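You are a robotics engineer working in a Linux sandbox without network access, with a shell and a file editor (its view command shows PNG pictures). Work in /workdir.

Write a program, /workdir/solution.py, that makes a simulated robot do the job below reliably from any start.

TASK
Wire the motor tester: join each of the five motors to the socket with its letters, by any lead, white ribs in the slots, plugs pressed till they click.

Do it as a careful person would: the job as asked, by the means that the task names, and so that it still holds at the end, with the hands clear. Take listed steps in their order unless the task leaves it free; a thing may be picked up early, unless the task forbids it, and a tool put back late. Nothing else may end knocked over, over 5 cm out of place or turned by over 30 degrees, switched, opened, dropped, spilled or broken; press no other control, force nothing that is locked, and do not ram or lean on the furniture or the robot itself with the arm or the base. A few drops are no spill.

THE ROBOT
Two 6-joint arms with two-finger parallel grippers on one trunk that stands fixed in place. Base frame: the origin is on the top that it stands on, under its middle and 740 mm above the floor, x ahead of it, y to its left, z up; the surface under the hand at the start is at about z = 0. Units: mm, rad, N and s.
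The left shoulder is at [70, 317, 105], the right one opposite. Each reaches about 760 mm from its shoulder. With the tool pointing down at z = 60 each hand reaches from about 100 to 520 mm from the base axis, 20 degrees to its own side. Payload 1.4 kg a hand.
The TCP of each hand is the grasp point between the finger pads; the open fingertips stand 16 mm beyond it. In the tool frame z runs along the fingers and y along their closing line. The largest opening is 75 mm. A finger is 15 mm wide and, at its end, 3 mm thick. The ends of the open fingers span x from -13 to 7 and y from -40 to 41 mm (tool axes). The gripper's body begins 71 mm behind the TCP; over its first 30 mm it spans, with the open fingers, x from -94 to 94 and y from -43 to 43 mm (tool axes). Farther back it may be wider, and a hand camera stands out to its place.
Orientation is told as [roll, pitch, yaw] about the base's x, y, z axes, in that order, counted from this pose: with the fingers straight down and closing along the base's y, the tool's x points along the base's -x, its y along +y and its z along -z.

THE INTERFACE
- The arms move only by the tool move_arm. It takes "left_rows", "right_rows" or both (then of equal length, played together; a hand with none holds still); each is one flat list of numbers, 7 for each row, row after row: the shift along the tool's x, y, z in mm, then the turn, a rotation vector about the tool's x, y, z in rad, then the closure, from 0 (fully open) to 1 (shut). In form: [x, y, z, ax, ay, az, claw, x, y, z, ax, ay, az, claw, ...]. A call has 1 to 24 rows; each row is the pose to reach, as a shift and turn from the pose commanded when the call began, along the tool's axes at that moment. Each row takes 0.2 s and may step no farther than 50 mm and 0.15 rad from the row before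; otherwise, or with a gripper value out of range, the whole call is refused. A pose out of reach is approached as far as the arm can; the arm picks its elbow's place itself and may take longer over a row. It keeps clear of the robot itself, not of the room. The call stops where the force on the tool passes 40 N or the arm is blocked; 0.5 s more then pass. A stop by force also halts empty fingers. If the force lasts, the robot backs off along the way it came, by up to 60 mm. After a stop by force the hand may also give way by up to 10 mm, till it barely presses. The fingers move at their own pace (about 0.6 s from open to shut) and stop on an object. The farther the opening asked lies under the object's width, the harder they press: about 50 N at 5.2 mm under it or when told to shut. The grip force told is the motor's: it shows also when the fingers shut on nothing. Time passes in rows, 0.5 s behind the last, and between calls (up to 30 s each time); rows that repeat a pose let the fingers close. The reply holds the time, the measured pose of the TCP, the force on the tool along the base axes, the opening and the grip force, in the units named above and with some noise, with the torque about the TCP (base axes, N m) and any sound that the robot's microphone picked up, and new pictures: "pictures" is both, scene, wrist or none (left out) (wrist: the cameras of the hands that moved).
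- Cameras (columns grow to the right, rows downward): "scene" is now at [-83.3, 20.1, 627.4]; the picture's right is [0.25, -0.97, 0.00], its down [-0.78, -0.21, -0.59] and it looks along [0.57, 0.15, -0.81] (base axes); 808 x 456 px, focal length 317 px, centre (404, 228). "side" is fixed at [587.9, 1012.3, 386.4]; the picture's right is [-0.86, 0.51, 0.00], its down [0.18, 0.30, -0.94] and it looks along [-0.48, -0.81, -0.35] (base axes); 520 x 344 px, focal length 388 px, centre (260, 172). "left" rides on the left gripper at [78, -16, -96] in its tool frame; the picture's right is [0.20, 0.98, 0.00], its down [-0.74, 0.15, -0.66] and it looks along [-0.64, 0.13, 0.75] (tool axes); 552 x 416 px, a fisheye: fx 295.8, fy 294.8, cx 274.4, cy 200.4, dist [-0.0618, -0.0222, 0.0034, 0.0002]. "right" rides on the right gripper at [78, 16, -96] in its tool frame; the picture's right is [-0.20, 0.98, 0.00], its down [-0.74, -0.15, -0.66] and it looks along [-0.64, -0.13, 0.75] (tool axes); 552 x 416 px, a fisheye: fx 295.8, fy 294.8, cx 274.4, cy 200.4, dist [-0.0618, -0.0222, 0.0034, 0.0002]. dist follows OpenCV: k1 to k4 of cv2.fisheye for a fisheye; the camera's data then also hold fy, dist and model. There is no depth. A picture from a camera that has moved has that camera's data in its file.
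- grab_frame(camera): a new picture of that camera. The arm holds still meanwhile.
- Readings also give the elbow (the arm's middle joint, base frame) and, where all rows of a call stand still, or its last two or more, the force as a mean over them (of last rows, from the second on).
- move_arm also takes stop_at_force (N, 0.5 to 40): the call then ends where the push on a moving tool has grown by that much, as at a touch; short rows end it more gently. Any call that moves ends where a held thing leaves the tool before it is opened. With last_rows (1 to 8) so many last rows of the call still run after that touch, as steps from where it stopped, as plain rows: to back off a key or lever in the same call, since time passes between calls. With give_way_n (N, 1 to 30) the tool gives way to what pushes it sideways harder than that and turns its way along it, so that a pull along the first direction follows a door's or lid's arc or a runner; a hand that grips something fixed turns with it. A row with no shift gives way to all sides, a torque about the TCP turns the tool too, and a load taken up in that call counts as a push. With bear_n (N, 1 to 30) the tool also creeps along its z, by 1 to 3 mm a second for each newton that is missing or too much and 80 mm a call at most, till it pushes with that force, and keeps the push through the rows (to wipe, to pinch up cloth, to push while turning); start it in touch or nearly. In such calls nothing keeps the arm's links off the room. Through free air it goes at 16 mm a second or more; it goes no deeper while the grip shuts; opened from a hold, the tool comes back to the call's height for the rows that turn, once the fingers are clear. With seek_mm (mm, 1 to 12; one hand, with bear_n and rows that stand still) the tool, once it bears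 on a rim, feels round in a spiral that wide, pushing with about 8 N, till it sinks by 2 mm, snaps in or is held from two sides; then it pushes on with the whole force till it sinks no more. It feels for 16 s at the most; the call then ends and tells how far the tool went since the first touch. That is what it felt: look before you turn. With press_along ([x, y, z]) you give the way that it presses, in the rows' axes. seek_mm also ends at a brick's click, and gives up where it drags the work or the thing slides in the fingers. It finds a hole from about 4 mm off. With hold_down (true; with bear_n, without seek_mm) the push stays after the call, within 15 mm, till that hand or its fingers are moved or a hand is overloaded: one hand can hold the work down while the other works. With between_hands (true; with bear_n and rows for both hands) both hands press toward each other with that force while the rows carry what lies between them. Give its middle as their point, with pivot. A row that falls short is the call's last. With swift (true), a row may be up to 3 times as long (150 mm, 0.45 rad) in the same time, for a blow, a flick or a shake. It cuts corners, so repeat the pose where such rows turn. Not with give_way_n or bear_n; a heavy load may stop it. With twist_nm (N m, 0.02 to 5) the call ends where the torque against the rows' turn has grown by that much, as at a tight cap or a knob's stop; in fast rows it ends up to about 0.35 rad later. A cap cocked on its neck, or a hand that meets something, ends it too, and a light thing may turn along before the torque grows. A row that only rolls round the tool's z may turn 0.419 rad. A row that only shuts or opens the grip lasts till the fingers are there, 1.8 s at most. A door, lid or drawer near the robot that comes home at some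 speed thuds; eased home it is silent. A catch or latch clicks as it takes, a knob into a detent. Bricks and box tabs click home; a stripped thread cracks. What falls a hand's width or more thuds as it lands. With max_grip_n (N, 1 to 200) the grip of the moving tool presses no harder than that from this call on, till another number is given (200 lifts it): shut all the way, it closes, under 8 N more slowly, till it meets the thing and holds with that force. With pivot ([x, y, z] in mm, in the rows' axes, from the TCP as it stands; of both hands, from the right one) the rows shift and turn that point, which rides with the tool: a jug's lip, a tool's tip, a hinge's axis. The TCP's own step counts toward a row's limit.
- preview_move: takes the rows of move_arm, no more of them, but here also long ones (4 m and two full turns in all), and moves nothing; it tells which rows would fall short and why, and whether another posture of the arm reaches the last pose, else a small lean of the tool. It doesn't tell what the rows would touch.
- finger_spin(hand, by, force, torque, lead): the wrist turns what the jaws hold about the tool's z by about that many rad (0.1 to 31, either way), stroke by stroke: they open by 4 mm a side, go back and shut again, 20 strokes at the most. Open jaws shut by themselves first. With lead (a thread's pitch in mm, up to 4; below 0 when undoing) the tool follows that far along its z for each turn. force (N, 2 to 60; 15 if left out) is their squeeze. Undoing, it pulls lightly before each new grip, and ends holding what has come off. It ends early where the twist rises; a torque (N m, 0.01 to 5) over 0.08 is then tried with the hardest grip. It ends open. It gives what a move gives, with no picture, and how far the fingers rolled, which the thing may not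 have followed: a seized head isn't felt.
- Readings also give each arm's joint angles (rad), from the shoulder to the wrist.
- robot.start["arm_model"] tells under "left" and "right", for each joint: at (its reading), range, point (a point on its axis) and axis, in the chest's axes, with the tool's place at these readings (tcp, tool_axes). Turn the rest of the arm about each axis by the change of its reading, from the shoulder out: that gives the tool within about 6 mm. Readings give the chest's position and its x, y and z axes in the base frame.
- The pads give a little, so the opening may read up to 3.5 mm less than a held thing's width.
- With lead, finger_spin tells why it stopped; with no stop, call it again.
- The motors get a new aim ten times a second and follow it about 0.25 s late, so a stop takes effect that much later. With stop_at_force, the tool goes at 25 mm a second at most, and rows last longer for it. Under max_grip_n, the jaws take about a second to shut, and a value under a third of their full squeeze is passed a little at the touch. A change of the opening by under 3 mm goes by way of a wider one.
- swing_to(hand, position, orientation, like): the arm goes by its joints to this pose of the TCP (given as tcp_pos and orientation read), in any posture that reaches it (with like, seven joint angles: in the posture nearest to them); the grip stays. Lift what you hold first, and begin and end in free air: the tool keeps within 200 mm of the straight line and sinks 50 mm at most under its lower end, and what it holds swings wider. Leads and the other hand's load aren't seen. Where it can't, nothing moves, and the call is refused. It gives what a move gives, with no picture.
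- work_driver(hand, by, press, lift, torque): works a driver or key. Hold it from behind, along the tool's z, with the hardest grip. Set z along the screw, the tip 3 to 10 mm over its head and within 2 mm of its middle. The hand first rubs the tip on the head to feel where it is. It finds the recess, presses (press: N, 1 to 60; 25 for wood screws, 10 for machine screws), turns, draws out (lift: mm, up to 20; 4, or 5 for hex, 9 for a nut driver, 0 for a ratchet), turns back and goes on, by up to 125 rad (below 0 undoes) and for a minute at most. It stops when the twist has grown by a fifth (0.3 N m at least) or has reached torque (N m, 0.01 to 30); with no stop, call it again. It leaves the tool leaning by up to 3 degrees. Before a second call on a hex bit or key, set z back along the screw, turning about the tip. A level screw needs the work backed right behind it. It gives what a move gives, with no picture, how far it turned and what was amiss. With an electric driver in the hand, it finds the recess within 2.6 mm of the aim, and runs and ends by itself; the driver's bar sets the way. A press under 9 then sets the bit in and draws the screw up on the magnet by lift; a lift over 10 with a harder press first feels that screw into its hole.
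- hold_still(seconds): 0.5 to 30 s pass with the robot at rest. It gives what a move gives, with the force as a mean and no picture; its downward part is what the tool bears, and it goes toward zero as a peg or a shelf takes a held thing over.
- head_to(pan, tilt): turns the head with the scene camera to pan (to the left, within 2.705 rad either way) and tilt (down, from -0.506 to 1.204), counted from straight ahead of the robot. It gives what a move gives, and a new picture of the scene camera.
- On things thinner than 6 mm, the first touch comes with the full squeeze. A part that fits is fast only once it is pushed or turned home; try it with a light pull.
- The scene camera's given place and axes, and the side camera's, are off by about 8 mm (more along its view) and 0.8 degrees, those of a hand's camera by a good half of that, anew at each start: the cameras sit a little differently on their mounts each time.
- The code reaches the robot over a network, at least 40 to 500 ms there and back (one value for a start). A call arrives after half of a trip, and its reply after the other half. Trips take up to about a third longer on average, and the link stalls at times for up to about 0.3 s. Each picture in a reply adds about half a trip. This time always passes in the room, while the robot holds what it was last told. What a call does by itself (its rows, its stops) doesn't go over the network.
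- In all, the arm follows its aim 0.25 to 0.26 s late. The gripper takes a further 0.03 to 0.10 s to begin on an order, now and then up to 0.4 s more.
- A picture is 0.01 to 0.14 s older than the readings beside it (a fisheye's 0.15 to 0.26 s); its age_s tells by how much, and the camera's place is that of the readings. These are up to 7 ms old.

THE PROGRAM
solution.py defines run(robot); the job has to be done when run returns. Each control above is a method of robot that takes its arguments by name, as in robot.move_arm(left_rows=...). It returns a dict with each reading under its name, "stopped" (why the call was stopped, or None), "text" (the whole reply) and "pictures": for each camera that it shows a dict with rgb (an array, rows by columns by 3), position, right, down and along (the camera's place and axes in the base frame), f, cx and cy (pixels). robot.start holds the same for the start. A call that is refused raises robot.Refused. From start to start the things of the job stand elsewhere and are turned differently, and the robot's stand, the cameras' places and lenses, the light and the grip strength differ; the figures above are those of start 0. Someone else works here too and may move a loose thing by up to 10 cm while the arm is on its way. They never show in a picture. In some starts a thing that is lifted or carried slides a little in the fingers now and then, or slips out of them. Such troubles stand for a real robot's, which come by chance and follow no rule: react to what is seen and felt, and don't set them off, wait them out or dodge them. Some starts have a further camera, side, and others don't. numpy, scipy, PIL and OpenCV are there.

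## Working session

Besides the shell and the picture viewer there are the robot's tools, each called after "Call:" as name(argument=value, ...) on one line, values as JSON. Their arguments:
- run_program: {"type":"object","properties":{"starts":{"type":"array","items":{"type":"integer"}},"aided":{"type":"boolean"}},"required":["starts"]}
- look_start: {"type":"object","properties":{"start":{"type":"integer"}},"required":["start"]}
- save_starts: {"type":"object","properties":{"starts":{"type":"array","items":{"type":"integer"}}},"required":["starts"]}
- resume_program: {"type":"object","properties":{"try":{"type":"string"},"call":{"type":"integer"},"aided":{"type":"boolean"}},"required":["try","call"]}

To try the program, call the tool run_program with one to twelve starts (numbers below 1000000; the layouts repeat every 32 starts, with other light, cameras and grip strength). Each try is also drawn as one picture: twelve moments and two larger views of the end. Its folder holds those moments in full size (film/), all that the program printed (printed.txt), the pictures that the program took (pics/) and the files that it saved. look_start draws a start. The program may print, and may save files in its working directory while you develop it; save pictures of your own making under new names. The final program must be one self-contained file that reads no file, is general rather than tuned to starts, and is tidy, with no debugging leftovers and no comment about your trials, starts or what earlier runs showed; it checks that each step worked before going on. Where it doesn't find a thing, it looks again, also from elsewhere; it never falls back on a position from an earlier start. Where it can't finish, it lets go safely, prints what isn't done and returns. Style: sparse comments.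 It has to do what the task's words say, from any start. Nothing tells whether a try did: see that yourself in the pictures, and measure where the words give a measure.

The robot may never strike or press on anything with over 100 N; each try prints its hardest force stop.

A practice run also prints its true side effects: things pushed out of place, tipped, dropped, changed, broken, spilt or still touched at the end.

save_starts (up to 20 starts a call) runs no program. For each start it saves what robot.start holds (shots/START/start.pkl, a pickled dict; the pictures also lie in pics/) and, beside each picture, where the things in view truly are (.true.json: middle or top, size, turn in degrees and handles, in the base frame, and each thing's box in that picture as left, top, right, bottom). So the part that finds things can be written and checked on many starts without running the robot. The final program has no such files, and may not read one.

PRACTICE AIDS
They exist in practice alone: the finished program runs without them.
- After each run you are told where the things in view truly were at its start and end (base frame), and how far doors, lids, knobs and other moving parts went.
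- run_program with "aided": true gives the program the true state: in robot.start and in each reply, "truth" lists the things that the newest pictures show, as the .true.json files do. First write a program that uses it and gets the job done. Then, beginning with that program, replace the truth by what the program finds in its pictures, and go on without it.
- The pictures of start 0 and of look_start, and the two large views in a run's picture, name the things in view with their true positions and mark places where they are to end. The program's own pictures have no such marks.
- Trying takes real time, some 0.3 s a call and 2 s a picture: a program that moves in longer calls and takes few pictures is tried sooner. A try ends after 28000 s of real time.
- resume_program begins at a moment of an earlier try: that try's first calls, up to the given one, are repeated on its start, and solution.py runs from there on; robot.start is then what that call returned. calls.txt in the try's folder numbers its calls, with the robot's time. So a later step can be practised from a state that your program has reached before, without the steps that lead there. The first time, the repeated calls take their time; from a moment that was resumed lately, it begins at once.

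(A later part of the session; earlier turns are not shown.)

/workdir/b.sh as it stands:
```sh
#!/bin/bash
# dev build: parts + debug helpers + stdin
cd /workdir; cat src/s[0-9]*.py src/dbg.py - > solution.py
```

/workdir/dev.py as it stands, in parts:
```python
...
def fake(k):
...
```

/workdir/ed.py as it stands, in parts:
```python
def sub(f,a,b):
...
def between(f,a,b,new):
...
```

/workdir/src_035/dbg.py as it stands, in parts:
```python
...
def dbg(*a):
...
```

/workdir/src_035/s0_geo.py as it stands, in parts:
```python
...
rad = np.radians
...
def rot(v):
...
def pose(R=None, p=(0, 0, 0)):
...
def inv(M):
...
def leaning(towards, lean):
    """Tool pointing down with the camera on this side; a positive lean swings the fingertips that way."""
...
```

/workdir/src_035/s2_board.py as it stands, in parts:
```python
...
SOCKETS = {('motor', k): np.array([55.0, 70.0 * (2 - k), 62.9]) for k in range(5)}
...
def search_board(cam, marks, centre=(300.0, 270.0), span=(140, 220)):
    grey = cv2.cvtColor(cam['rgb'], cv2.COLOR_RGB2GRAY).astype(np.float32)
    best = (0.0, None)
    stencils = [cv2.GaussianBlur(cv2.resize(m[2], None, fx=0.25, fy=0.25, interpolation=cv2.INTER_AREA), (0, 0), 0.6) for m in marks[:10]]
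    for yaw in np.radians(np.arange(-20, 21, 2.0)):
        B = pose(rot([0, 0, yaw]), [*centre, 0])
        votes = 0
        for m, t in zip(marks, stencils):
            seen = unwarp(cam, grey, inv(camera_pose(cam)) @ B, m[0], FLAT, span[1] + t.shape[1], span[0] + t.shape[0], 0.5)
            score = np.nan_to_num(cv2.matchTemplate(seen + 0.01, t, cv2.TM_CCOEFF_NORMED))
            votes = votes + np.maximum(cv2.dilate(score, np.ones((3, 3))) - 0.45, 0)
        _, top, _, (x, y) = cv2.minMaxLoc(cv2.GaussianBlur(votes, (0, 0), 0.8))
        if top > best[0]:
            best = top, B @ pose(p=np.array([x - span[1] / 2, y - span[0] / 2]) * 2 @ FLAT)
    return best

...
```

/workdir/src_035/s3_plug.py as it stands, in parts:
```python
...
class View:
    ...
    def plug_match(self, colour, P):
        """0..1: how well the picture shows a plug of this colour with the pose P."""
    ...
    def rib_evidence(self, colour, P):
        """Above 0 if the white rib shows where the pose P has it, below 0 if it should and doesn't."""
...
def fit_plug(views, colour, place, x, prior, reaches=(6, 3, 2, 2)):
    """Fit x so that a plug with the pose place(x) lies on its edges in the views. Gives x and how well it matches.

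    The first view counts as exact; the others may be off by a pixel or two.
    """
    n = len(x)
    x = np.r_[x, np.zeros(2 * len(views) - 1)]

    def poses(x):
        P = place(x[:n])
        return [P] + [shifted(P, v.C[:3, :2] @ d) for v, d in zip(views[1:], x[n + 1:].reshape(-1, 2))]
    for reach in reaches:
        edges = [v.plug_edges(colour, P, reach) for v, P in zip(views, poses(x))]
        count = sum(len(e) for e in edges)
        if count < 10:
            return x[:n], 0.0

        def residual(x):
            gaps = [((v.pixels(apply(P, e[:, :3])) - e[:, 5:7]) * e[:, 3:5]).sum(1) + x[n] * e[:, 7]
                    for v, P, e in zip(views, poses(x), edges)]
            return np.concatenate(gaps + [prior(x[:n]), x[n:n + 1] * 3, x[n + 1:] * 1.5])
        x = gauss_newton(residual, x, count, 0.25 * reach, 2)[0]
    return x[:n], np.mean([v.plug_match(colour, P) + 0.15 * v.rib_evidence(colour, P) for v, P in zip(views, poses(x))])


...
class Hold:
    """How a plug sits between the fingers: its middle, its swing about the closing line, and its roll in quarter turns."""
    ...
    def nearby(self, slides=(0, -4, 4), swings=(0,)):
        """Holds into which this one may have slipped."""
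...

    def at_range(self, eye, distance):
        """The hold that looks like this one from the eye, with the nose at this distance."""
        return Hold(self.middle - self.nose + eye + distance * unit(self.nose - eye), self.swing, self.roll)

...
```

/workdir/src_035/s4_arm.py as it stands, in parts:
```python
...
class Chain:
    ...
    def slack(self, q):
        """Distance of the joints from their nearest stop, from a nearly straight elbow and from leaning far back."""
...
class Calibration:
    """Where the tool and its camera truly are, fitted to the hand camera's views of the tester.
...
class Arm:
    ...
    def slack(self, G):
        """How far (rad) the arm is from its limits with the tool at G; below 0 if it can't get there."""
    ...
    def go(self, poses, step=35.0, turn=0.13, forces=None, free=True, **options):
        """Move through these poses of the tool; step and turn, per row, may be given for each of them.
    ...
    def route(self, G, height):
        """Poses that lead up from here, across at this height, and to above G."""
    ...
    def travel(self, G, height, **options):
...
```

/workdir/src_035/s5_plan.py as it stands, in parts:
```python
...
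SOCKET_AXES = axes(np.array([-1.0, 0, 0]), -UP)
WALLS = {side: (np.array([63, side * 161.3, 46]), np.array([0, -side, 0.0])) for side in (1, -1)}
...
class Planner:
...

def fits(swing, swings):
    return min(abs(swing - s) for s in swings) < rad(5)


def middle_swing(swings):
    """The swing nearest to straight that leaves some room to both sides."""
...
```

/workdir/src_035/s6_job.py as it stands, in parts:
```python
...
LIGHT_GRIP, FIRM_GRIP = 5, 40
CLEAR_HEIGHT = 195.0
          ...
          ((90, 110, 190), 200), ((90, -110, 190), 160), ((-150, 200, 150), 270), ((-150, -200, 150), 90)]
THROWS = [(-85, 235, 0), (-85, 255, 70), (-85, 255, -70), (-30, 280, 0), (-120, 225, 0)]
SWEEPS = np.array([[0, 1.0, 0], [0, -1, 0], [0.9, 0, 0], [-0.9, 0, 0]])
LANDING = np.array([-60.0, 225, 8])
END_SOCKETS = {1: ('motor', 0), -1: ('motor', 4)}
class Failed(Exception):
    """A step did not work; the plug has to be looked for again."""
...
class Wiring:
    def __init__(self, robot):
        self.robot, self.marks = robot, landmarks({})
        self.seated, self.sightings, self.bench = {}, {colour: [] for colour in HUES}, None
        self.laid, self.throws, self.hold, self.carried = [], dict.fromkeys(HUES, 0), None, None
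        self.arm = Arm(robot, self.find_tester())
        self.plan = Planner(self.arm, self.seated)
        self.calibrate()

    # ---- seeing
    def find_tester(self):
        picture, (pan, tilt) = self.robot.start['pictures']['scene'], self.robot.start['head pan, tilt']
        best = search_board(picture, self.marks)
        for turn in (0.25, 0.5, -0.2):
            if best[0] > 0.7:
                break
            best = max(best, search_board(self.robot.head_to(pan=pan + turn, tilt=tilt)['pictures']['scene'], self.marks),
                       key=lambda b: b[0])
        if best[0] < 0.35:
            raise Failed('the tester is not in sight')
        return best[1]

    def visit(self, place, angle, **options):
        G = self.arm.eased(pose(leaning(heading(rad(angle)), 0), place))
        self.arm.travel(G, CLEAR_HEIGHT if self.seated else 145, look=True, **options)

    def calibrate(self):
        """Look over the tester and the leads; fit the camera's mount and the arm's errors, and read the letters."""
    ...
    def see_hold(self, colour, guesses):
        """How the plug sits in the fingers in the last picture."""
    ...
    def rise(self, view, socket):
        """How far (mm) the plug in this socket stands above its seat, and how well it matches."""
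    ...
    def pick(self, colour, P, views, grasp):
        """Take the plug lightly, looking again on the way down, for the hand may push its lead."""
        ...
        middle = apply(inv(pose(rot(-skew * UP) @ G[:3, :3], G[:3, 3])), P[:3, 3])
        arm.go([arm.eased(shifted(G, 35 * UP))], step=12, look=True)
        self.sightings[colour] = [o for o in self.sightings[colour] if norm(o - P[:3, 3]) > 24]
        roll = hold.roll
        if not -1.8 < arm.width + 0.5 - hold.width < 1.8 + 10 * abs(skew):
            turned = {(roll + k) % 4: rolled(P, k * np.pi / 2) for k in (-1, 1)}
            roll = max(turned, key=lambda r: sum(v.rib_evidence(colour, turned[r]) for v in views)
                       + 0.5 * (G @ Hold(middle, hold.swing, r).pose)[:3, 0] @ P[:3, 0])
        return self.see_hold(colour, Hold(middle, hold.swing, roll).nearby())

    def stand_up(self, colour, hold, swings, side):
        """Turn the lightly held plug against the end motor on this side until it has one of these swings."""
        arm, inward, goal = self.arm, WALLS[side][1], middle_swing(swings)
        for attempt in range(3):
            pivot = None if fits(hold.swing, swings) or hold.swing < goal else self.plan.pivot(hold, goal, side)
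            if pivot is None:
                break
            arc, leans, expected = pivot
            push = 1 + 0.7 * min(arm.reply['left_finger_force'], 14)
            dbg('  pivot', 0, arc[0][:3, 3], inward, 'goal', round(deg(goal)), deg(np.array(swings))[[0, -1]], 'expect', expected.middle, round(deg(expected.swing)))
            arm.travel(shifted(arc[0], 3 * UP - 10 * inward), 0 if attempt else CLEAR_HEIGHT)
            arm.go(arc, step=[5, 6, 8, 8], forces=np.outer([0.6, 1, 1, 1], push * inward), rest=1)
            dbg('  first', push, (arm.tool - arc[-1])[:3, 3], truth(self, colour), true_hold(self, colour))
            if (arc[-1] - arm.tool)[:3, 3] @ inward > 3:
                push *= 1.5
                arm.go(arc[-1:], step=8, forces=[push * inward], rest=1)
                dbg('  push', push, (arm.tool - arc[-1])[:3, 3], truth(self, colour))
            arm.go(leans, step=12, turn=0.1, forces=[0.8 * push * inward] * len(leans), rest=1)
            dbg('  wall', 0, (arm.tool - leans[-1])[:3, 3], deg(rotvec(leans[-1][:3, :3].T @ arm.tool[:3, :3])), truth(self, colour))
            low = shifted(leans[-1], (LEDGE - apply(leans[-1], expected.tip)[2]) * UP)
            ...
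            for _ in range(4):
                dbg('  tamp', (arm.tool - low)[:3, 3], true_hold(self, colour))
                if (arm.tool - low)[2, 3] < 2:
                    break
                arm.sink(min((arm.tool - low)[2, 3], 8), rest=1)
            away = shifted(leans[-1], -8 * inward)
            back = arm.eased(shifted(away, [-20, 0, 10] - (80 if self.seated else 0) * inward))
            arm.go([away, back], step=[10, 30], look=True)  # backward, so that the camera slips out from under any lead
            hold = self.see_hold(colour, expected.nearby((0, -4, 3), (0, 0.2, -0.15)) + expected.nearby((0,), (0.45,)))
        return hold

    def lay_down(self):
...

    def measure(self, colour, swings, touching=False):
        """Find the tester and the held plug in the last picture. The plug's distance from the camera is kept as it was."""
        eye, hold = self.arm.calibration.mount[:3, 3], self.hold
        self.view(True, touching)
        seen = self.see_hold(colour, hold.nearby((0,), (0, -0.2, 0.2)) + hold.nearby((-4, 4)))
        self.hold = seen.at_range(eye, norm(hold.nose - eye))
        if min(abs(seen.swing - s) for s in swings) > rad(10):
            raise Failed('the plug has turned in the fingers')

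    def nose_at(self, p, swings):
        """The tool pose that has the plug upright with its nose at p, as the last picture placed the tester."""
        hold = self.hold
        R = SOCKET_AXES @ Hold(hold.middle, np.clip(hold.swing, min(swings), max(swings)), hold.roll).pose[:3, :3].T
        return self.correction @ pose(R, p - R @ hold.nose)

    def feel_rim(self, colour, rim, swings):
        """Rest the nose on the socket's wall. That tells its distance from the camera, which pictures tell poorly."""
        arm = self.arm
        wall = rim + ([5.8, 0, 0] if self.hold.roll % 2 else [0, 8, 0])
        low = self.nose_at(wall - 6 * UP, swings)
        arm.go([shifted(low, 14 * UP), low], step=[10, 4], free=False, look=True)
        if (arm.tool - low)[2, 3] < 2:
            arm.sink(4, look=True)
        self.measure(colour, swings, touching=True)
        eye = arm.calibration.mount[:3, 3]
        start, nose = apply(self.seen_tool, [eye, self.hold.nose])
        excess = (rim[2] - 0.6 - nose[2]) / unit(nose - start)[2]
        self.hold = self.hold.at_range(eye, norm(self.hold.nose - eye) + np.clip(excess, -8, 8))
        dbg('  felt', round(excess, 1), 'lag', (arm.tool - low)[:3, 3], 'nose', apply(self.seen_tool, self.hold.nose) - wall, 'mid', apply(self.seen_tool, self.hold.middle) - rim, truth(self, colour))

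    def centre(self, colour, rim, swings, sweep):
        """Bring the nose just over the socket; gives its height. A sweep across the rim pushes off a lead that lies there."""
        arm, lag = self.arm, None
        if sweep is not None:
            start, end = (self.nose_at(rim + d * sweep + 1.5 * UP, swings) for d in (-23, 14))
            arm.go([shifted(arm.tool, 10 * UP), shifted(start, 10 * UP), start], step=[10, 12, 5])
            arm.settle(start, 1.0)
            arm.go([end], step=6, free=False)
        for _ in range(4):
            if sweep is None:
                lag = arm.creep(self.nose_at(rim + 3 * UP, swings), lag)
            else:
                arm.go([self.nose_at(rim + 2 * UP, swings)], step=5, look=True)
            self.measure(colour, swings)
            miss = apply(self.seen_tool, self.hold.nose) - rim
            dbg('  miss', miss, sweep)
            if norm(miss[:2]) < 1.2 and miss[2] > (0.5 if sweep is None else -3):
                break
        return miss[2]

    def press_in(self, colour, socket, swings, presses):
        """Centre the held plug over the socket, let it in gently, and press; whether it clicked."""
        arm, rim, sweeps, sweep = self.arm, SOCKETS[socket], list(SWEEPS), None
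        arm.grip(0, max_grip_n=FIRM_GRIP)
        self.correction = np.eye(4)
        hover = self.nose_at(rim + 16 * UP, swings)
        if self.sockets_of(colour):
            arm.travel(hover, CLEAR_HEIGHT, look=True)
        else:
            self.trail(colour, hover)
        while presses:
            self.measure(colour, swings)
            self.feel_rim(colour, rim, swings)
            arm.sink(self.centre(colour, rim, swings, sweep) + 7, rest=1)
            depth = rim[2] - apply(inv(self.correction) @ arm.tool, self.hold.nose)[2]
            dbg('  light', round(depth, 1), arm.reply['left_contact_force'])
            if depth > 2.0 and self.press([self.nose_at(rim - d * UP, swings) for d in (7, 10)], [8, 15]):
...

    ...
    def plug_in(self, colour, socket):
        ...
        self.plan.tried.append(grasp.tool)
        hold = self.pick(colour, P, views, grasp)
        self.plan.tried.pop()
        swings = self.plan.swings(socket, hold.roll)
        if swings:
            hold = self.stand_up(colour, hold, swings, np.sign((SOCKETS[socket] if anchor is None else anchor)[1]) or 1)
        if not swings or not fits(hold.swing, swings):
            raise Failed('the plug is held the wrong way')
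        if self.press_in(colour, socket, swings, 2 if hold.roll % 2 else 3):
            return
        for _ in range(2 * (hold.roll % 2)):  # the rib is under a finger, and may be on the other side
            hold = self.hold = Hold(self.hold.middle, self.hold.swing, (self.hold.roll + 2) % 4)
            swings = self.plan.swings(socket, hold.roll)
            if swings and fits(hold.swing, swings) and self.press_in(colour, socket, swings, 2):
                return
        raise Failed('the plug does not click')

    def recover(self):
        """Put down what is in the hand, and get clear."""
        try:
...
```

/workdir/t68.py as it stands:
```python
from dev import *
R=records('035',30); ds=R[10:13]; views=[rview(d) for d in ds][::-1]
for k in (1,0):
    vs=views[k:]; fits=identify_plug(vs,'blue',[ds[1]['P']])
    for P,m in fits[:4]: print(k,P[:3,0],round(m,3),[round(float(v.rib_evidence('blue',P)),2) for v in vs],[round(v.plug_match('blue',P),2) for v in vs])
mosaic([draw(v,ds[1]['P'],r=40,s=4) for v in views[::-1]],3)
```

View /workdir/v/a.png

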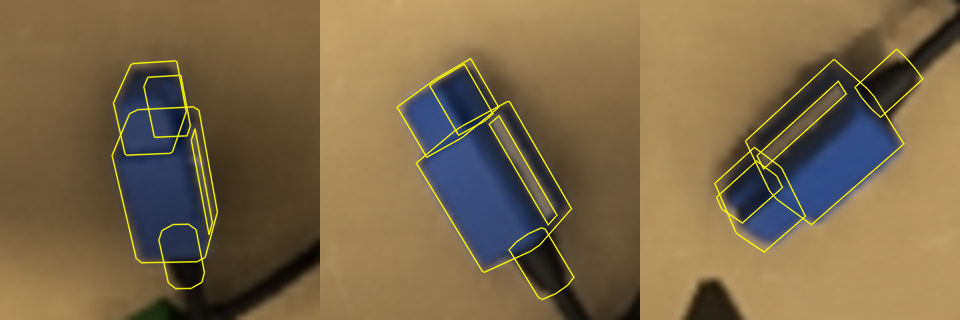

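```bash
cd /workdir; cat > e36.py <<'E'
from ed import *
sub('s3_plug.py',"""    return x[:n], np.mean([v.plug_match(colour, P) + 0.15 * v.rib_evidence(colour, P) for v, P in zip(views, poses(x))])
""","""    matches, ribs = zip(*[(v.plug_match(colour, P), v.rib_evidence(colour, P)) for v, P in zip(views, poses(x))])
    return x[:n], np.mean(matches) + 0.12 * np.mean(ribs) + 0.05 * max(0, *ribs)
""")
sub('s3_plug.py',"""    def at_range(self, eye, distance):
""","""    def tilted(self, turns):
        \"\"\"Holds with the nose where it is, and the swing greater by these turns.\"\"\"
        return [Hold(self.nose - rot([0, self.swing + t, 0]) @ [0, 0, 16], self.swing + t, self.roll) for t in turns]

    def at_range(self, eye, distance):
""")
between('s6_job.py',"        self.arm = Arm(robot, self.find_tester())","    def visit(","""        self.find_tester()
        self.plan = Planner(self.arm, self.seated)
        self.calibrate()

    # ---- seeing
    def find_tester(self):
        \"\"\"Place the tester roughly by the head's camera; where the arm hides it, the arm goes aside first.\"\"\"
        score, board = search_board(self.robot.start['pictures']['scene'], self.marks)
        arm = self.arm = Arm(self.robot, board)
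        pan, tilt = self.robot.start['head pan, tilt']
        if score < 1.4:
            arm.travel(inv(board) @ pose(leaning([-1, -1], 0), (170, 560, 220)), 220)
        for turn in (0, 0.25, 0.5, -0.2):
            if score < (1.0 if turn else 1.4):
                picture = self.robot.head_to(pan=pan + turn, tilt=tilt)['pictures']['scene']
                score, board = max((score, board), search_board(picture, self.marks), key=lambda b: b[0])
                dbg('board', score, board[:3, 3])
        if score < 0.35:
            raise Failed('the tester is not in sight')
        arm.calibration = Calibration(arm.chain, board, arm.calibration.mount)

""")
sub('s2_board.py',"    best = (0.0, None)\n","    best = 0.0, pose(p=[*centre, 0])\n")
sub('s6_job.py',"""THROWS = [(-85, 235, 0), (-85, 255, 70), (-85, 255, -70), (-30, 280, 0), (-120, 225, 0)]""",
"""THROWS = [(-85, 235, 0), (-85, 255, 70), (-70, 285, 25), (-120, 225, 35), (-30, 280, 0), (-100, 270, 50)]""")
sub('s6_job.py',"LANDING = np.array([-60.0, 225, 8])","LANDING = np.array([-25.0, 245, 8])")
sub('s6_job.py',"""    def stand_up(self, colour, hold, swings, side):
        \"\"\"Turn the lightly held plug against the end motor on this side until it has one of these swings.\"\"\"
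        arm, inward, goal = self.arm, WALLS[side][1], middle_swing(swings)
""","""    def stand_up(self, colour, swings, side):
        \"\"\"Turn the lightly held plug against the end motor on this side; whether it then has one of these swings.\"\"\"
        arm, hold, inward, goal = self.arm, self.hold, WALLS[side][1], middle_swing(swings)
""")
sub('s6_job.py',"""            push = 1 + 0.7 * min(arm.reply['left_finger_force'], 14)
""","""            push = 5 + 2 * attempt
""")
sub('s6_job.py',"""0 if attempt else CLEAR_HEIGHT)
            arm.go(arc, step=[5, 6, 8, 8], forces=np.outer([0.6, 1, 1, 1], push * inward), rest=1)""","""0 if attempt else CLEAR_HEIGHT)
            arm.go(arc, step=[5, 6, 8, 8], forces=np.outer([0.6, 1, 1, 1], push * inward), rest=1, max_grip_n=LIGHT_GRIP)""")
sub('s6_job.py',"""            hold = self.see_hold(colour, expected.nearby((0, -4, 3), (0, 0.2, -0.15)) + expected.nearby((0,), (0.45,)))
        return hold
""","""            hold = self.see_hold(colour, expected.nearby((0, -4, 3), (0, 0.2)) + expected.nearby((0,), (-0.15, 0.45)) + expected.tilted((0.3, 0.55)))
        return fits(hold.swing, swings)
""")
sub('s6_job.py',"""    def measure(self, colour, swings, touching=False):""","""    def measure(self, colour, touching=False):""")
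sub('s6_job.py',"""hold.nearby((0,), (0, -0.2, 0.2)) + hold.nearby((-4, 4)))""","""hold.nearby((0,), (0, -0.2, 0.2)) + hold.nearby((-4, 4)) + hold.tilted((0.25,)))""")
sub('s6_job.py',"""        if min(abs(seen.swing - s) for s in swings) > rad(10):
            raise Failed('the plug has turned in the fingers')
""","")
sub('s6_job.py',"self.measure(colour, swings, touching=True)","self.measure(colour, touching=True)")
sub('s6_job.py',"""            self.measure(colour, swings)
            miss =""","""            self.measure(colour)
            miss =""")
sub('s6_job.py',"""        while presses:
            self.measure(colour, swings)
""","""        while presses:
            self.measure(colour)
            if not fits(self.hold.swing, swings, 12):
                break
""")
sub('s6_job.py',"""        arm, rim, sweeps, sweep = self.arm, SOCKETS[socket], list(SWEEPS), None
""","""        arm, sweeps, sweep = self.arm, list(SWEEPS), None
        rim = SOCKETS[socket] + [0, (0, 1.6, 0, -1.6)[self.hold.roll], 0]  # from its narrow side the rounded nose looks short
""")
sub('s6_job.py',"""        R = SOCKET_AXES @ Hold(hold.middle, np.clip(hold.swing, min(swings), max(swings)), hold.roll).pose[:3, :3].T
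""","""        swing = np.clip(hold.swing + rad(4) * (hold.roll % 2), min(swings), max(swings))
        R = SOCKET_AXES @ Hold(hold.middle, swing, hold.roll).pose[:3, :3].T
""")
sub('s5_plan.py',"""def fits(swing, swings):
    return min(abs(swing - s) for s in swings) < rad(5)""","""def fits(swing, swings, degrees=5):
    return min(abs(swing - s) for s in swings) < rad(degrees)""")
sub('s6_job.py',"""        return self.see_hold(colour, Hold(middle, hold.swing, roll).nearby())
""","""        self.see_hold(colour, Hold(middle, hold.swing, roll).nearby())
""")
between('s6_job.py',"        hold = self.pick(colour, P, views, grasp)","    def recover(","""        self.pick(colour, P, views, grasp)
        self.plan.tried.pop()
        wall, pressed = np.sign((SOCKETS[socket] if anchor is None else anchor)[1]) or 1, False
        for flip in (0, 2, 2) if self.hold.roll % 2 else (0, 0):  # a rib under a finger may be on the other side
            self.hold = Hold(self.hold.middle, self.hold.swing, (self.hold.roll + flip) % 4)
            swings = self.plan.swings(socket, self.hold.roll)
            if swings and self.stand_up(colour, swings, wall):
                if self.press_in(colour, socket, swings, 2):
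                    return
                pressed = True
            elif not pressed:
                raise Failed('the plug is held the wrong way')
        raise Failed('the plug does not click')

""")
E
python3 e36.py; grep -n "def pose" -A4 src/s0_geo.py; grep -n "def leaning" -A6 src/s0_geo.py; python3 t68.py; echo "CAP=2000" | ./b.sh; python3 -c "import solution"
```

```text
28:def pose(R=None, p=(0, 0, 0)):
29-    M = np.eye(4)
30-    M[:3, 3] = p
31-    if R is not None:
32-        M[:3, :3] = R
75:def leaning(towards, lean):
76-    """Tool pointing down with the camera on this side; a positive lean swings the fingertips that way."""
77-    h = unit([towards[0], towards[1], 0.0])
78-    return axes(UP * np.sin(lean) + h * np.cos(lean), h * np.sin(lean) - UP * np.cos(lean))
79-
80-
81-def camera_pose(cam):
1 [ 0.6  0.8 -0. ] 0.817 [0.38, 0.0] [np.float64(0.74), np.float64(0.8)]
1 [-0.6 -0.8  0. ] 0.774 [0.0, 0.0] [np.float64(0.76), np.float64(0.79)]
1 [-0.1 -0.3 -1. ] 0.722 [0.0, 0.0] [np.float64(0.72), np.float64(0.72)]
1 [ 0.4  0.4 -0.8] 0.709 [0.0, 0.0] [np.float64(0.75), np.float64(0.68)]
0 [ 0.6  0.8 -0. ] 0.753 [-0.44, 0.5, 0.0] [np.float64(0.66), np.float64(0.68), np.float64(0.72)]
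0 [-0.7 -0.8  0. ] 0.738 [0.0, 0.0, 0.0] [np.float64(0.68), np.float64(0.72), np.float64(0.77)]
0 [-0.1 -0.3 -1. ] 0.691 [0.0, 0.0, 0.0] [np.float64(0.64), np.float64(0.71), np.float64(0.71)]
0 [ 0.4  0.4 -0.8] 0.68 [0.0, 0.0, 0.0] [np.float64(0.69), np.float64(0.69), np.float64(0.63)]
```

```bash
cd /workdir; python3 - <<'E'
from dev import *
arm,plan,B=fake(7)
G=inv(B)@pose(leaning([-1,-1],0),(170,560,220)); print(arm.slack(G),[M[:3,3] for M in arm.route(G,220)])
E
echo "CAP=1500" | ./b.sh
```

```text
-0.20850360591619643 [array([141.9, -18.3, 220. ]), array([104.9, 103.4, 220.7]), array([ 27.5, 196.8, 220.7]), array([-74.9, 250.2, 220. ])]
```

Call:
run_program(starts=[7,2,10,6,14,30], aided=true)

```text
start 7: the program ran to its end; ended at 1 s after 1 calls; force stops 0; side effects: none; picture: runs/036_start7/film.png
truly, at the start (base frame, mm): red-plugged lead middle [91.0, 650.0, 3.0]; red lead plug middle [125.0, 548.0, 6.0], turned 30.0 degrees; red lead plug middle [163.0, 570.0, 6.0], turned 30.0 degrees; blue-plugged lead middle [250.0, 677.0, 5.0]; blue lead plug middle [219.0, 570.0, 6.0], turned -6.0 degrees; blue lead plug middle [251.0, 576.0, 7.0], turned -16.0 degrees; green-plugged lead middle [274.0, 681.0, 4.0]; green lead plug middle [309.0, 580.0, 6.0], turned 30.0 degrees; green lead plug middle [348.0, 601.0, 6.0], turned 33.0 degrees; yellow-plugged lead middle [175.0, -31.0, 3.0]; yellow lead plug middle [114.0, 59.0, 6.0], turned -158.0 degrees; yellow lead plug middle [155.0, 76.0, 6.0], turned -158.0 degrees; orange-plugged lead middle [321.0, -24.0, 3.0]; orange lead plug middle [349.0, 81.0, 6.0], turned 153.0 degrees; orange lead plug middle [388.0, 61.0, 6.0], turned 153.0 degrees; wiring chart middle [517.0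, 393.0, 133.0], turned -82.0 degrees
truly, at the end (base frame, mm): red-plugged lead middle [91.0, 650.0, 3.0]; red lead plug middle [125.0, 548.0, 6.0], turned 30.0 degrees; red lead plug middle [163.0, 570.0, 6.0], turned 30.0 degrees; blue-plugged lead middle [250.0, 677.0, 5.0]; blue lead plug middle [219.0, 570.0, 6.0], turned -6.0 degrees; blue lead plug middle [251.0, 576.0, 7.0], turned -16.0 degrees; green-plugged lead middle [274.0, 681.0, 4.0]; green lead plug middle [309.0, 580.0, 6.0], turned 30.0 degrees; green lead plug middle [348.0, 601.0, 6.0], turned 33.0 degrees; yellow-plugged lead middle [175.0, -31.0, 3.0]; yellow lead plug middle [114.0, 59.0, 6.0], turned -158.0 degrees; yellow lead plug middle [155.0, 76.0, 6.0], turned -158.0 degrees; orange-plugged lead middle [321.0, -24.0, 3.0]; orange lead plug middle [349.0, 81.0, 6.0], turned 153.0 degrees; orange lead plug middle [388.0, 61.0, 6.0], turned 153.0 degrees; wiring chart middle [517.0, 393.0, 133.0], turned -82.0 degrees
Nothing is wired: out of reach

start 2: the program ran to its end; ended at 921 s after 368 calls; force stops 0; side effects: none; picture: runs/036_start2/film.png
truly, at the start (base frame, mm): red-plugged lead middle [256.0, 494.0, 3.0]; red lead plug middle [187.0, 412.0, 6.0], turned -29.0 degrees; red lead plug middle [225.0, 391.0, 6.0], turned -29.0 degrees; blue-plugged lead middle [337.0, 539.0, 3.0]; blue lead plug middle [275.0, 450.0, 6.0], turned -28.0 degrees; blue lead plug middle [315.0, 434.0, 6.0], turned -22.0 degrees; green-plugged lead middle [497.0, 502.0, 3.0]; green lead plug middle [438.0, 411.0, 6.0], turned -22.0 degrees; green lead plug middle [478.0, 395.0, 6.0], turned -22.0 degrees; yellow-plugged lead middle [188.0, -124.0,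 3.0]; yellow lead plug middle [122.0, -38.0, 6.0], turned -154.0 degrees; yellow lead plug middle [161.0, -19.0, 6.0], turned -154.0 degrees; orange-plugged lead middle [340.0, -168.0, 3.0]; orange lead plug middle [276.0, -81.0, 6.0], turned -155.0 degrees; orange lead plug middle [316.0, -62.0, 6.0], turned -155.0 degrees; ring gear middle [290.0, -365.0, 14.0], turned -90.0 degrees
truly, at the end (base frame, mm): red-plugged lead middle [337.0, 273.0, 60.0]; red lead plug middle [242.0, 270.0, 48.0], turned -89.0 degrees; red lead plug middle [352.0, 240.0, 69.0], turned -90.0 degrees; blue-plugged lead middle [298.0, 138.0, 64.0]; blue lead plug middle [242.0, 220.0, 49.0], turned -89.0 degrees; blue lead plug middle [351.0, 100.0, 70.0], turned -90.0 degrees; green-plugged lead middle [295.0, 284.0, 84.0]; green lead plug middle [242.0, 170.0, 48.0], turned -90.0 degrees; green lead plug middle [352.0, 310.0, 69.0], turned -89.0 degrees; yellow-plugged lead middle [307.0, 31.0, 74.0]; yellow lead plug middle [242.0, 120.0, 48.0], turned -90.0 degrees; yellow lead plug middle [352.0, 30.0, 69.0], turned -90.0 degrees; orange-plugged lead middle [340.0, 93.0, 68.0]; orange lead plug middle [242.0, 70.0, 48.0], turned -90.0 degrees; orange lead plug middle [352.0, 170.0, 69.0], turned -90.0 degrees; ring gear middle [290.0, -365.0, 14.0], turned -90.0 degrees
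open []
seated 10 t 920.2

start 10: the program ran to its end; ended at 1501 s after 536 calls; force stops 0; side effects: none; picture: runs/036_start10/film.png
truly, at the start (base frame, mm): red-plugged lead middle [107.0, 504.0, 3.0]; red lead plug middle [106.0, 396.0, 6.0], turned 11.0 degrees; red lead plug middle [149.0, 404.0, 6.0], turned 11.0 degrees; blue-plugged lead middle [233.0, 548.0, 3.0]; blue lead plug middle [266.0, 445.0, 6.0], turned 29.0 degrees; blue lead plug middle [304.0, 467.0, 6.0], turned 29.0 degrees; green-plugged lead middle [399.0, 550.0, 3.0]; green lead plug middle [362.0, 448.0, 6.0], turned -8.0 degrees; green lead plug middle [406.0, 442.0, 6.0], turned -8.0 degrees; yellow-plugged lead middle [72.0, -66.0, 3.0]; yellow lead plug middle [85.0, 42.0, 6.0], turned 161.0 degrees; yellow lead plug middle [126.0, 28.0, 6.0], turned 161.0 degrees; orange-plugged lead middle [184.0, -118.0, 3.0]; orange lead plug middle [169.0, -11.0, 6.0], turned 176.0 degrees; orange lead plug middle [213.0, -14.0, 6.0], turned 176.0 degrees; ring gear middle [290.0, -315.0, 14.0], turned -90.0 degrees
truly, at the end (base frame, mm): red-plugged lead middle [344.0, 405.0, 45.0]; red lead plug middle [240.0, 440.0, 8.0], turned 146.0 degrees; red lead plug middle [352.0, 360.0, 69.0], turned -90.0 degrees; blue-plugged lead middle [339.0, 233.0, 76.0]; blue lead plug middle [242.0, 270.0, 48.0], turned -90.0 degrees; blue lead plug middle [352.0, 150.0, 69.0], turned -91.0 degrees; green-plugged lead middle [338.0, 353.0, 87.0]; green lead plug middle [243.0, 320.0, 50.0], turned -89.0 degrees; green lead plug middle [352.0, 290.0, 74.0], turned -92.0 degrees; yellow-plugged lead middle [72.0, -66.0, 3.0]; yellow lead plug middle [85.0, 42.0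, 6.0], turned 161.0 degrees; yellow lead plug middle [126.0, 28.0, 6.0], turned 161.0 degrees; orange-plugged lead middle [341.0, 143.0, 72.0]; orange lead plug middle [242.0, 120.0, 48.0], turned -90.0 degrees; orange lead plug middle [352.0, 220.0, 69.0], turned -91.0 degrees; ring gear middle [290.0, -315.0, 14.0], turned -90.0 degrees
seated 7 t 1500.7

start 6: the program ran to its end; ended at 1380 s after 483 calls; force stops 1, the hardest at 40 N; side effects: none; picture: runs/036_start6/film.png
truly, at the start (base frame, mm): red-plugged lead middle [213.0, 651.0, 3.0]; red lead plug middle [159.0, 557.0, 6.0], turned -18.0 degrees; red lead plug middle [201.0, 544.0, 6.0], turned -18.0 degrees; blue-plugged lead middle [311.0, 667.0, 3.0]; blue lead plug middle [273.0, 566.0, 6.0], turned -9.0 degrees; blue lead plug middle [317.0, 559.0, 6.0], turned -9.0 degrees; green-plugged lead middle [463.0, 660.0, 3.0]; green lead plug middle [419.0, 561.0, 6.0], turned -12.0 degrees; green lead plug middle [462.0, 552.0, 6.0], turned -12.0 degrees; yellow-plugged lead middle [176.0, -23.0, 3.0]; yellow lead plug middle [127.0, 74.0, 6.0], turned -165.0 degrees; yellow lead plug middle [170.0, 85.0, 6.0], turned -165.0 degrees; orange-plugged lead middle [294.0, -25.0, 3.0]; orange lead plug middle [324.0, 79.0, 6.0], turned 152.0 degrees; orange lead plug middle [363.0, 59.0, 6.0], turned 153.0 degrees; ring gear middle [290.0, -215.0, 14.0], turned -90.0 degrees
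truly, at the end (base frame, mm): red-plugged lead middle [348.0, 423.0, 90.0]; red lead plug middle [242.0, 420.0, 49.0], turned -90.0 degrees; red lead plug middle [352.0, 390.0, 69.0], turned -90.0 degrees; blue-plugged lead middle [345.0, 331.0, 76.0]; blue lead plug middle [242.0, 370.0, 49.0], turned -88.0 degrees; blue lead plug middle [352.0, 250.0, 69.0], turned -90.0 degrees; green-plugged lead middle [281.0, 434.0, 92.0]; green lead plug middle [242.0, 320.0, 48.0], turned -90.0 degrees; green lead plug middle [352.0, 460.0, 69.0], turned -90.0 degrees; yellow-plugged lead middle [309.0, 182.0, 72.0]; yellow lead plug middle [242.0, 270.0, 48.0], turned -91.0 degrees; yellow lead plug middle [352.0, 180.0, 69.0], turned -90.0 degrees; orange-plugged lead middle [340.0, 242.0, 75.0]; orange lead plug middle [242.0, 220.0, 48.0], turned -90.0 degrees; orange lead plug middle [352.0, 320.0, 69.0], turned -90.0 degrees; ring gear middle [290.0, -215.0, 14.0], turned -90.0 degrees
open []
seated 10 t 1378.2

start 14: the program ran to its end; ended at 1536 s after 527 calls; force stops 0; side effects: none; picture: runs/036_start14/film.png
truly, at the start (base frame, mm): red-plugged lead middle [111.0, 543.0, 3.0]; red lead plug middle [41.0, 461.0, 6.0], turned -28.0 degrees; red lead plug middle [80.0, 440.0, 6.0], turned -28.0 degrees; blue-plugged lead middle [256.0, 550.0, 4.0]; blue lead plug middle [219.0, 445.0, 6.0], turned -11.0 degrees; blue lead plug middle [249.0, 450.0, 6.0], turned -18.0 degrees; green-plugged lead middle [314.0, 546.0, 4.0]; green lead plug middle [306.0, 442.0, 6.0], turned 9.0 degrees; green lead plug middle [348.0, 441.0, 6.0], turned 9.0 degrees; yellow-plugged lead middle [143.0, -159.0, 3.0]; yellow lead plug middle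 [122.0, -53.0, 6.0], turned 180.0 degrees; yellow lead plug middle [166.0, -53.0, 6.0], turned 180.0 degrees; orange-plugged lead middle [388.0, -98.0, 3.0]; orange lead plug middle [325.0, -11.0, 6.0], turned -156.0 degrees; orange lead plug middle [365.0, 7.0, 6.0], turned -156.0 degrees; ring gear middle [240.0, -315.0, 14.0], turned -90.0 degrees
truly, at the end (base frame, mm): red-plugged lead middle [270.0, 275.0, 105.0]; red lead plug middle [192.0, 220.0, 49.0], turned -92.0 degrees; red lead plug middle [302.0, 360.0, 69.0], turned -91.0 degrees; blue-plugged lead middle [252.0, 200.0, 71.0]; blue lead plug middle [192.0, 270.0, 48.0], turned -90.0 degrees; blue lead plug middle [302.0, 150.0, 69.0], turned -91.0 degrees; green-plugged lead middle [103.0, 551.0, 4.0]; green lead plug middle [211.0, 577.0, 6.0], turned -99.0 degrees; green lead plug middle [203.0, 495.0, 6.0], turned -100.0 degrees; yellow-plugged lead middle [290.0, 143.0, 67.0]; yellow lead plug middle [192.0, 120.0, 48.0], turned -91.0 degrees; yellow lead plug middle [302.0, 220.0, 69.0], turned -90.0 degrees; orange-plugged lead middle [259.0, 81.0, 71.0]; orange lead plug middle [192.0, 169.0, 49.0], turned -91.0 degrees; orange lead plug middle [302.0, 80.0, 69.0], turned -91.0 degrees; ring gear middle [240.0, -315.0, 14.0], turned -90.0 degrees
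seated 8 t 1535.6

start 30: the program ran to its end; ended at 1 s after 1 calls; force stops 0; side effects: none; picture: runs/036_start30/film.png
truly, at the start (base frame, mm): red-plugged lead middle [131.0, 580.0, 3.0]; red lead plug middle [98.0, 477.0, 6.0], turned -6.0 degrees; red lead plug middle [142.0, 472.0, 6.0], turned -6.0 degrees; blue-plugged lead middle [197.0, 646.0, 3.0]; blue lead plug middle [218.0, 539.0, 6.0], turned 22.0 degrees; blue lead plug middle [258.0, 556.0, 6.0], turned 22.0 degrees; green-plugged lead middle [360.0, 647.0, 3.0]; green lead plug middle [324.0, 545.0, 6.0], turned -8.0 degrees; green lead plug middle [367.0, 539.0, 6.0], turned -8.0 degrees; yellow-plugged lead middle [115.0, 2.0, 3.0]; yellow lead plug middle [145.0, 107.0, 6.0], turned 152.0 degrees; yellow lead plug middle [184.0, 86.0, 6.0], turned 153.0 degrees; orange-plugged lead middle [322.0, -39.0, 3.0]; orange lead plug middle [319.0, 69.0, 6.0], turned 169.0 degrees; orange lead plug middle [363.0, 61.0, 6.0], turned 169.0 degrees; ring gear middle [290.0, -215.0, 14.0], turned -90.0 degrees
truly, at the end (base frame, mm): red-plugged lead middle [131.0, 580.0, 3.0]; red lead plug middle [98.0, 477.0, 6.0], turned -6.0 degrees; red lead plug middle [142.0, 472.0, 6.0], turned -6.0 degrees; blue-plugged lead middle [197.0, 646.0, 3.0]; blue lead plug middle [218.0, 539.0, 6.0], turned 22.0 degrees; blue lead plug middle [258.0, 556.0, 6.0], turned 22.0 degrees; green-plugged lead middle [360.0, 647.0, 3.0]; green lead plug middle [324.0, 545.0, 6.0], turned -8.0 degrees; green lead plug middle [367.0, 539.0, 6.0], turned -8.0 degrees; yellow-plugged lead middle [115.0, 2.0, 3.0]; yellow lead plug middle [145.0, 107.0, 6.0], turned 152.0 degrees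; yellow lead plug middle [184.0, 86.0, 6.0], turned 153.0 degrees; orange-plugged lead middle [322.0, -39.0, 3.0]; orange lead plug middle [319.0, 69.0, 6.0], turned 169.0 degrees; orange lead plug middle [363.0, 61.0, 6.0], turned 169.0 degrees; ring gear middle [290.0, -215.0, 14.0], turned -90.0 degrees
Nothing is wired: out of reach
```

```bash
cd /workdir; cat > L <<'E'
#!/bin/bash
python3 lg3.py "$@" | sed 's/; the comm[^!]*//g; s/ pivg-\?[0-9]*//g; s/(T[-0-9,]*)//g; s/ n\.[0-9]*//g; s/ down\[[^]]*\]/ /g; s/ wall\[[^]]*\]-\?[0-9]* / w/g; s/ F[0-9]\b//g; s/ t-\?[0-9]\b//g; s/ f-\?[0-9]*\.[0-9]//g; s/OK\[[^]]*\]/OK/g; s/ rise[-0-9]*\/0\.[6-9][0-9]*//g' | cut -c1-${W:-260}
E
chmod +x L; ./L 036 2 6
```

```text
### 2
b[] t18 c6 P2 G0.07 s65r0 s65<18 264 6 y-22 t90> H13,19s65 wt15> H-4,22s8 thr[-85 235] H-5,24s8 m l3.9 OK
b[m0] t76 c27 P1 G2.21 s95r0 s100<-14 232 10 y-112 t90> H17,12s100 wt13> H-4,22s8 m l2.8 OK
b[m0 b1] t133 c51 P0 POP H-1,20s-1 m m l2.7 OK
o[] t167 c67 P2 G0.42 s95r0 s95<19 -232 6 y-155 t90> H16,10s95 wt10> H-1,22s15 thr[-85 -235] H-3,25s16 m m l3.7 OK
o[m4] t232 c91 P1<-30 -223 10 y-74 t90> G4.13 s100r3 !! lies badly
o[m4] t237 c92 P0 POP H0,21s9 thr[-85 -255] H0,20s8 m m l4.2 OK
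o[m4] t282 c110 P2 G2.88 s75r3 s75<-23 -199 9 y-76 t89>k-20 !! something is in the way of the hand
o[m4] t305 c119 P1<-23 -199 9 y-76 t89> G7.03 s-110r1 unusable !! lies badly
o[m4] t309 c120 P0 POP H-1,19s8 thr[-70 -285] H0,18s8 m m l3.8 OK
o[m4] t350 c136 P1 G2.74 s100r3 s100<-24 -223 9 y-70 t90>k-20 H17,8s100r3 wt19> H-3,21s12r3 m l3.7 OK
o[m4 b4] t408 c159 P0 POP H1,17s9 m m l3.7 OK
r[] t444 c175 P2 G0.71 s95r0 s80<-72 221 6 y-29 t90> H15,14s80 wt9> H-4,20s0 thr[-85 235] H-4,20s0 m l3.3 OK
r[m0] t505 c200 P3 G0.93 s100r1 s90<-25 260 8 y147 t88>k10 H12,10s90r1 wt21> H-9,21s-3r1 m l3.2 OK
r[m0 b0] t584 c230 P0 POP H-1,19s-1 m m l3.7 OK
g[] t617 c245 P2 G0.78 s85r0 s85<181 225 6 y-22 t90> H16,12s85 wt10> H-2,20s3 thr[-85 235] H-2,21s2 m m l2.9 OK
g[m0] t687 c272 P1 G1.5 s75r1 s75<-19 252 8 y-119 t90>k20 H14,14s75r1 wt21> H-9,21s-8r1 m m l2.3 OK
y[] t770 c307 P2 G0.25 s80r0 s80<-136 -189 6 y-154 t90> H16,15s80 wt8> H3,20s14 thr[-85 -235] H1,23s16 m l3.8 OK
y[m4] t832 c331 P1 G1.38 s80r3 s80<-44 -237 8 y-57 t90>k-10 H16,11s80r3 F10 wt16> H-3,20s9r3 m l3.1 OK
== None [] t 907.7 call 362
== None [] t 916.0 call 365 END seated 10 t 920.2
### 6
b[] t19 c6 P2 G0.22 s80r0 s80<20 239 6 y-9 t90> H15,15s80 wt9> H-2,21s1 thr[-85 235] H-2,21s0 m l3.6 OK
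b[m0] t87 c31 P1 G1.69 s80r1 s80<-6 262 9 y-124 t90>k10 H9,13s80r1 wt34> H-11,19s22r1 m m m l2.4 OK
b[m0 b1] t158 c57 P0 POP H0,19s2 m l3.3 OK
o[] t194 c71 P2 G0.03 s65r0 s65<66 -261 6 y153 t90> H12,18s65 wt10> H-2,20s2 thr[-85 -235] H-3,21s2 m m m l1.9 NO[4 -4 -2] H-5,25s3 H-5,25s4 mS mS mS l.3 NO[4 -3 -0] H-4,24s2 H-4,25s4 mS l1.6 NO[3 -5 -2] H-6,26s4 H-6,26s5 mS mS l1.7 NO[3 -4 -2] H-5,25s3 H-5,24
o[m4] t364 c136 P3<37 -311 7 y176 t88> G5.35 s-85r0 unusable !! lies badly
o[m4] t384 c140 P0 POP H0,20s0 thr[-85 -255] H1,20s0 m m l3.7 OK
o[m4] t435 c158 P3<-99 -215 6 y115 t90> G5.61 s90r2 unusable !! lies badly
o[m4] t456 c162 P0 POP H-2,19s1 thr[-70 -285] H-3,19s-2 m l3.7 OK
o[m4] t500 c177 P3<66 -293 7 y-173 t87> G5.35 s-90r0 unusable !! lies badly
o[m4] t520 c181 P0 POP H0,20s1 thr[-120 -225] H1,20s3 m m l3.1 OK
o[m4] t570 c199 P3<-88 -233 6 y123 t90> G5.35 s-90r0 unusable !! lies badly
o[m4] t591 c203 P0 POP H-1,20s3 thr[-30 -280] H-1,19s1 m l3.8 OK
o[m4] t637 c220 P3 G0.89 s100r3 s95<-31 -260 9 y121 t90>k-10 H17,9s95r3 wt17> H-6,20s11r3 m l3.3 OK
o[m4 b4] t716 c247 P0 POP H-2,20s0 m m m l3.5 OK
r[] t759 c263 P2 G0.46 s95r0 s95<-96 224 6 y-18 t90> H18,11s95 wt5> H-1,21s1 thr[-85 235] H-0,21s2 m m l3.6 OK
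r[m0] t830 c288 P3 G0.66 s70r1 s70<-6 285 8 y-159 t90>k10 H13,15s70r1 wt25> H-8,21s15r1 m l3.6 OK
r[m0 b0] t916 c316 P0 POP H-3,20s-1 m m l3.5 OK
g[] t955 c332 P2<122 241 6 y-12 t90> G1.85 s90r0 short 4.713797057288811 stopped in row 2 (left hand): the force on the tool passed its limit at 40 N (the readings are from after the stop)!! stopped in row 2 (left hand): the force on the tool passed its limit 
g[] t975 c339 P2<165 232 6 y-12 t90> G1.77 s100r0 !! MOVED
g[] t993 c343 P2 G1.67 s100r0 s100<165 232 6 y-12 t90>k10 H19,9s100 wt5> H-0,20s2 thr[-85 235] H-0,21s1 m m l2.3 OK
g[m0] t1065 c368 P2 G1.13 s85r1 s85<0 275 8 y-147 t90>k10 H15,11s85r1 wt20> H-6,21s7r1 m m m l3.5 OK
y[] t1157 c401 P2 G0.4 s90r0 s90<-127 -235 6 y-165 t90> H16,12s90 wt10> H-5,20s8 thr[-85 -235] H-6,22s8 m m m l.6 NO[-1 -0 -1] H-6,22s10 H-5,21s9 mS mS mS l1.7 NO[2 -2 -2] H-6,22s9 H-5,21s7 mS mS mS mS l3.2 OK
y[m4] t1276 c446 P2 G1.05 s80r3 s70<-24 -253 8 y-45 t90>k-10 H13,12s70r3 wt32> H-9,21s19r3 m l3.8 OK
== None [] t 1364.5 call 477
== None [] t 1374.0 call 480 END seated 10 t 1378.2
```

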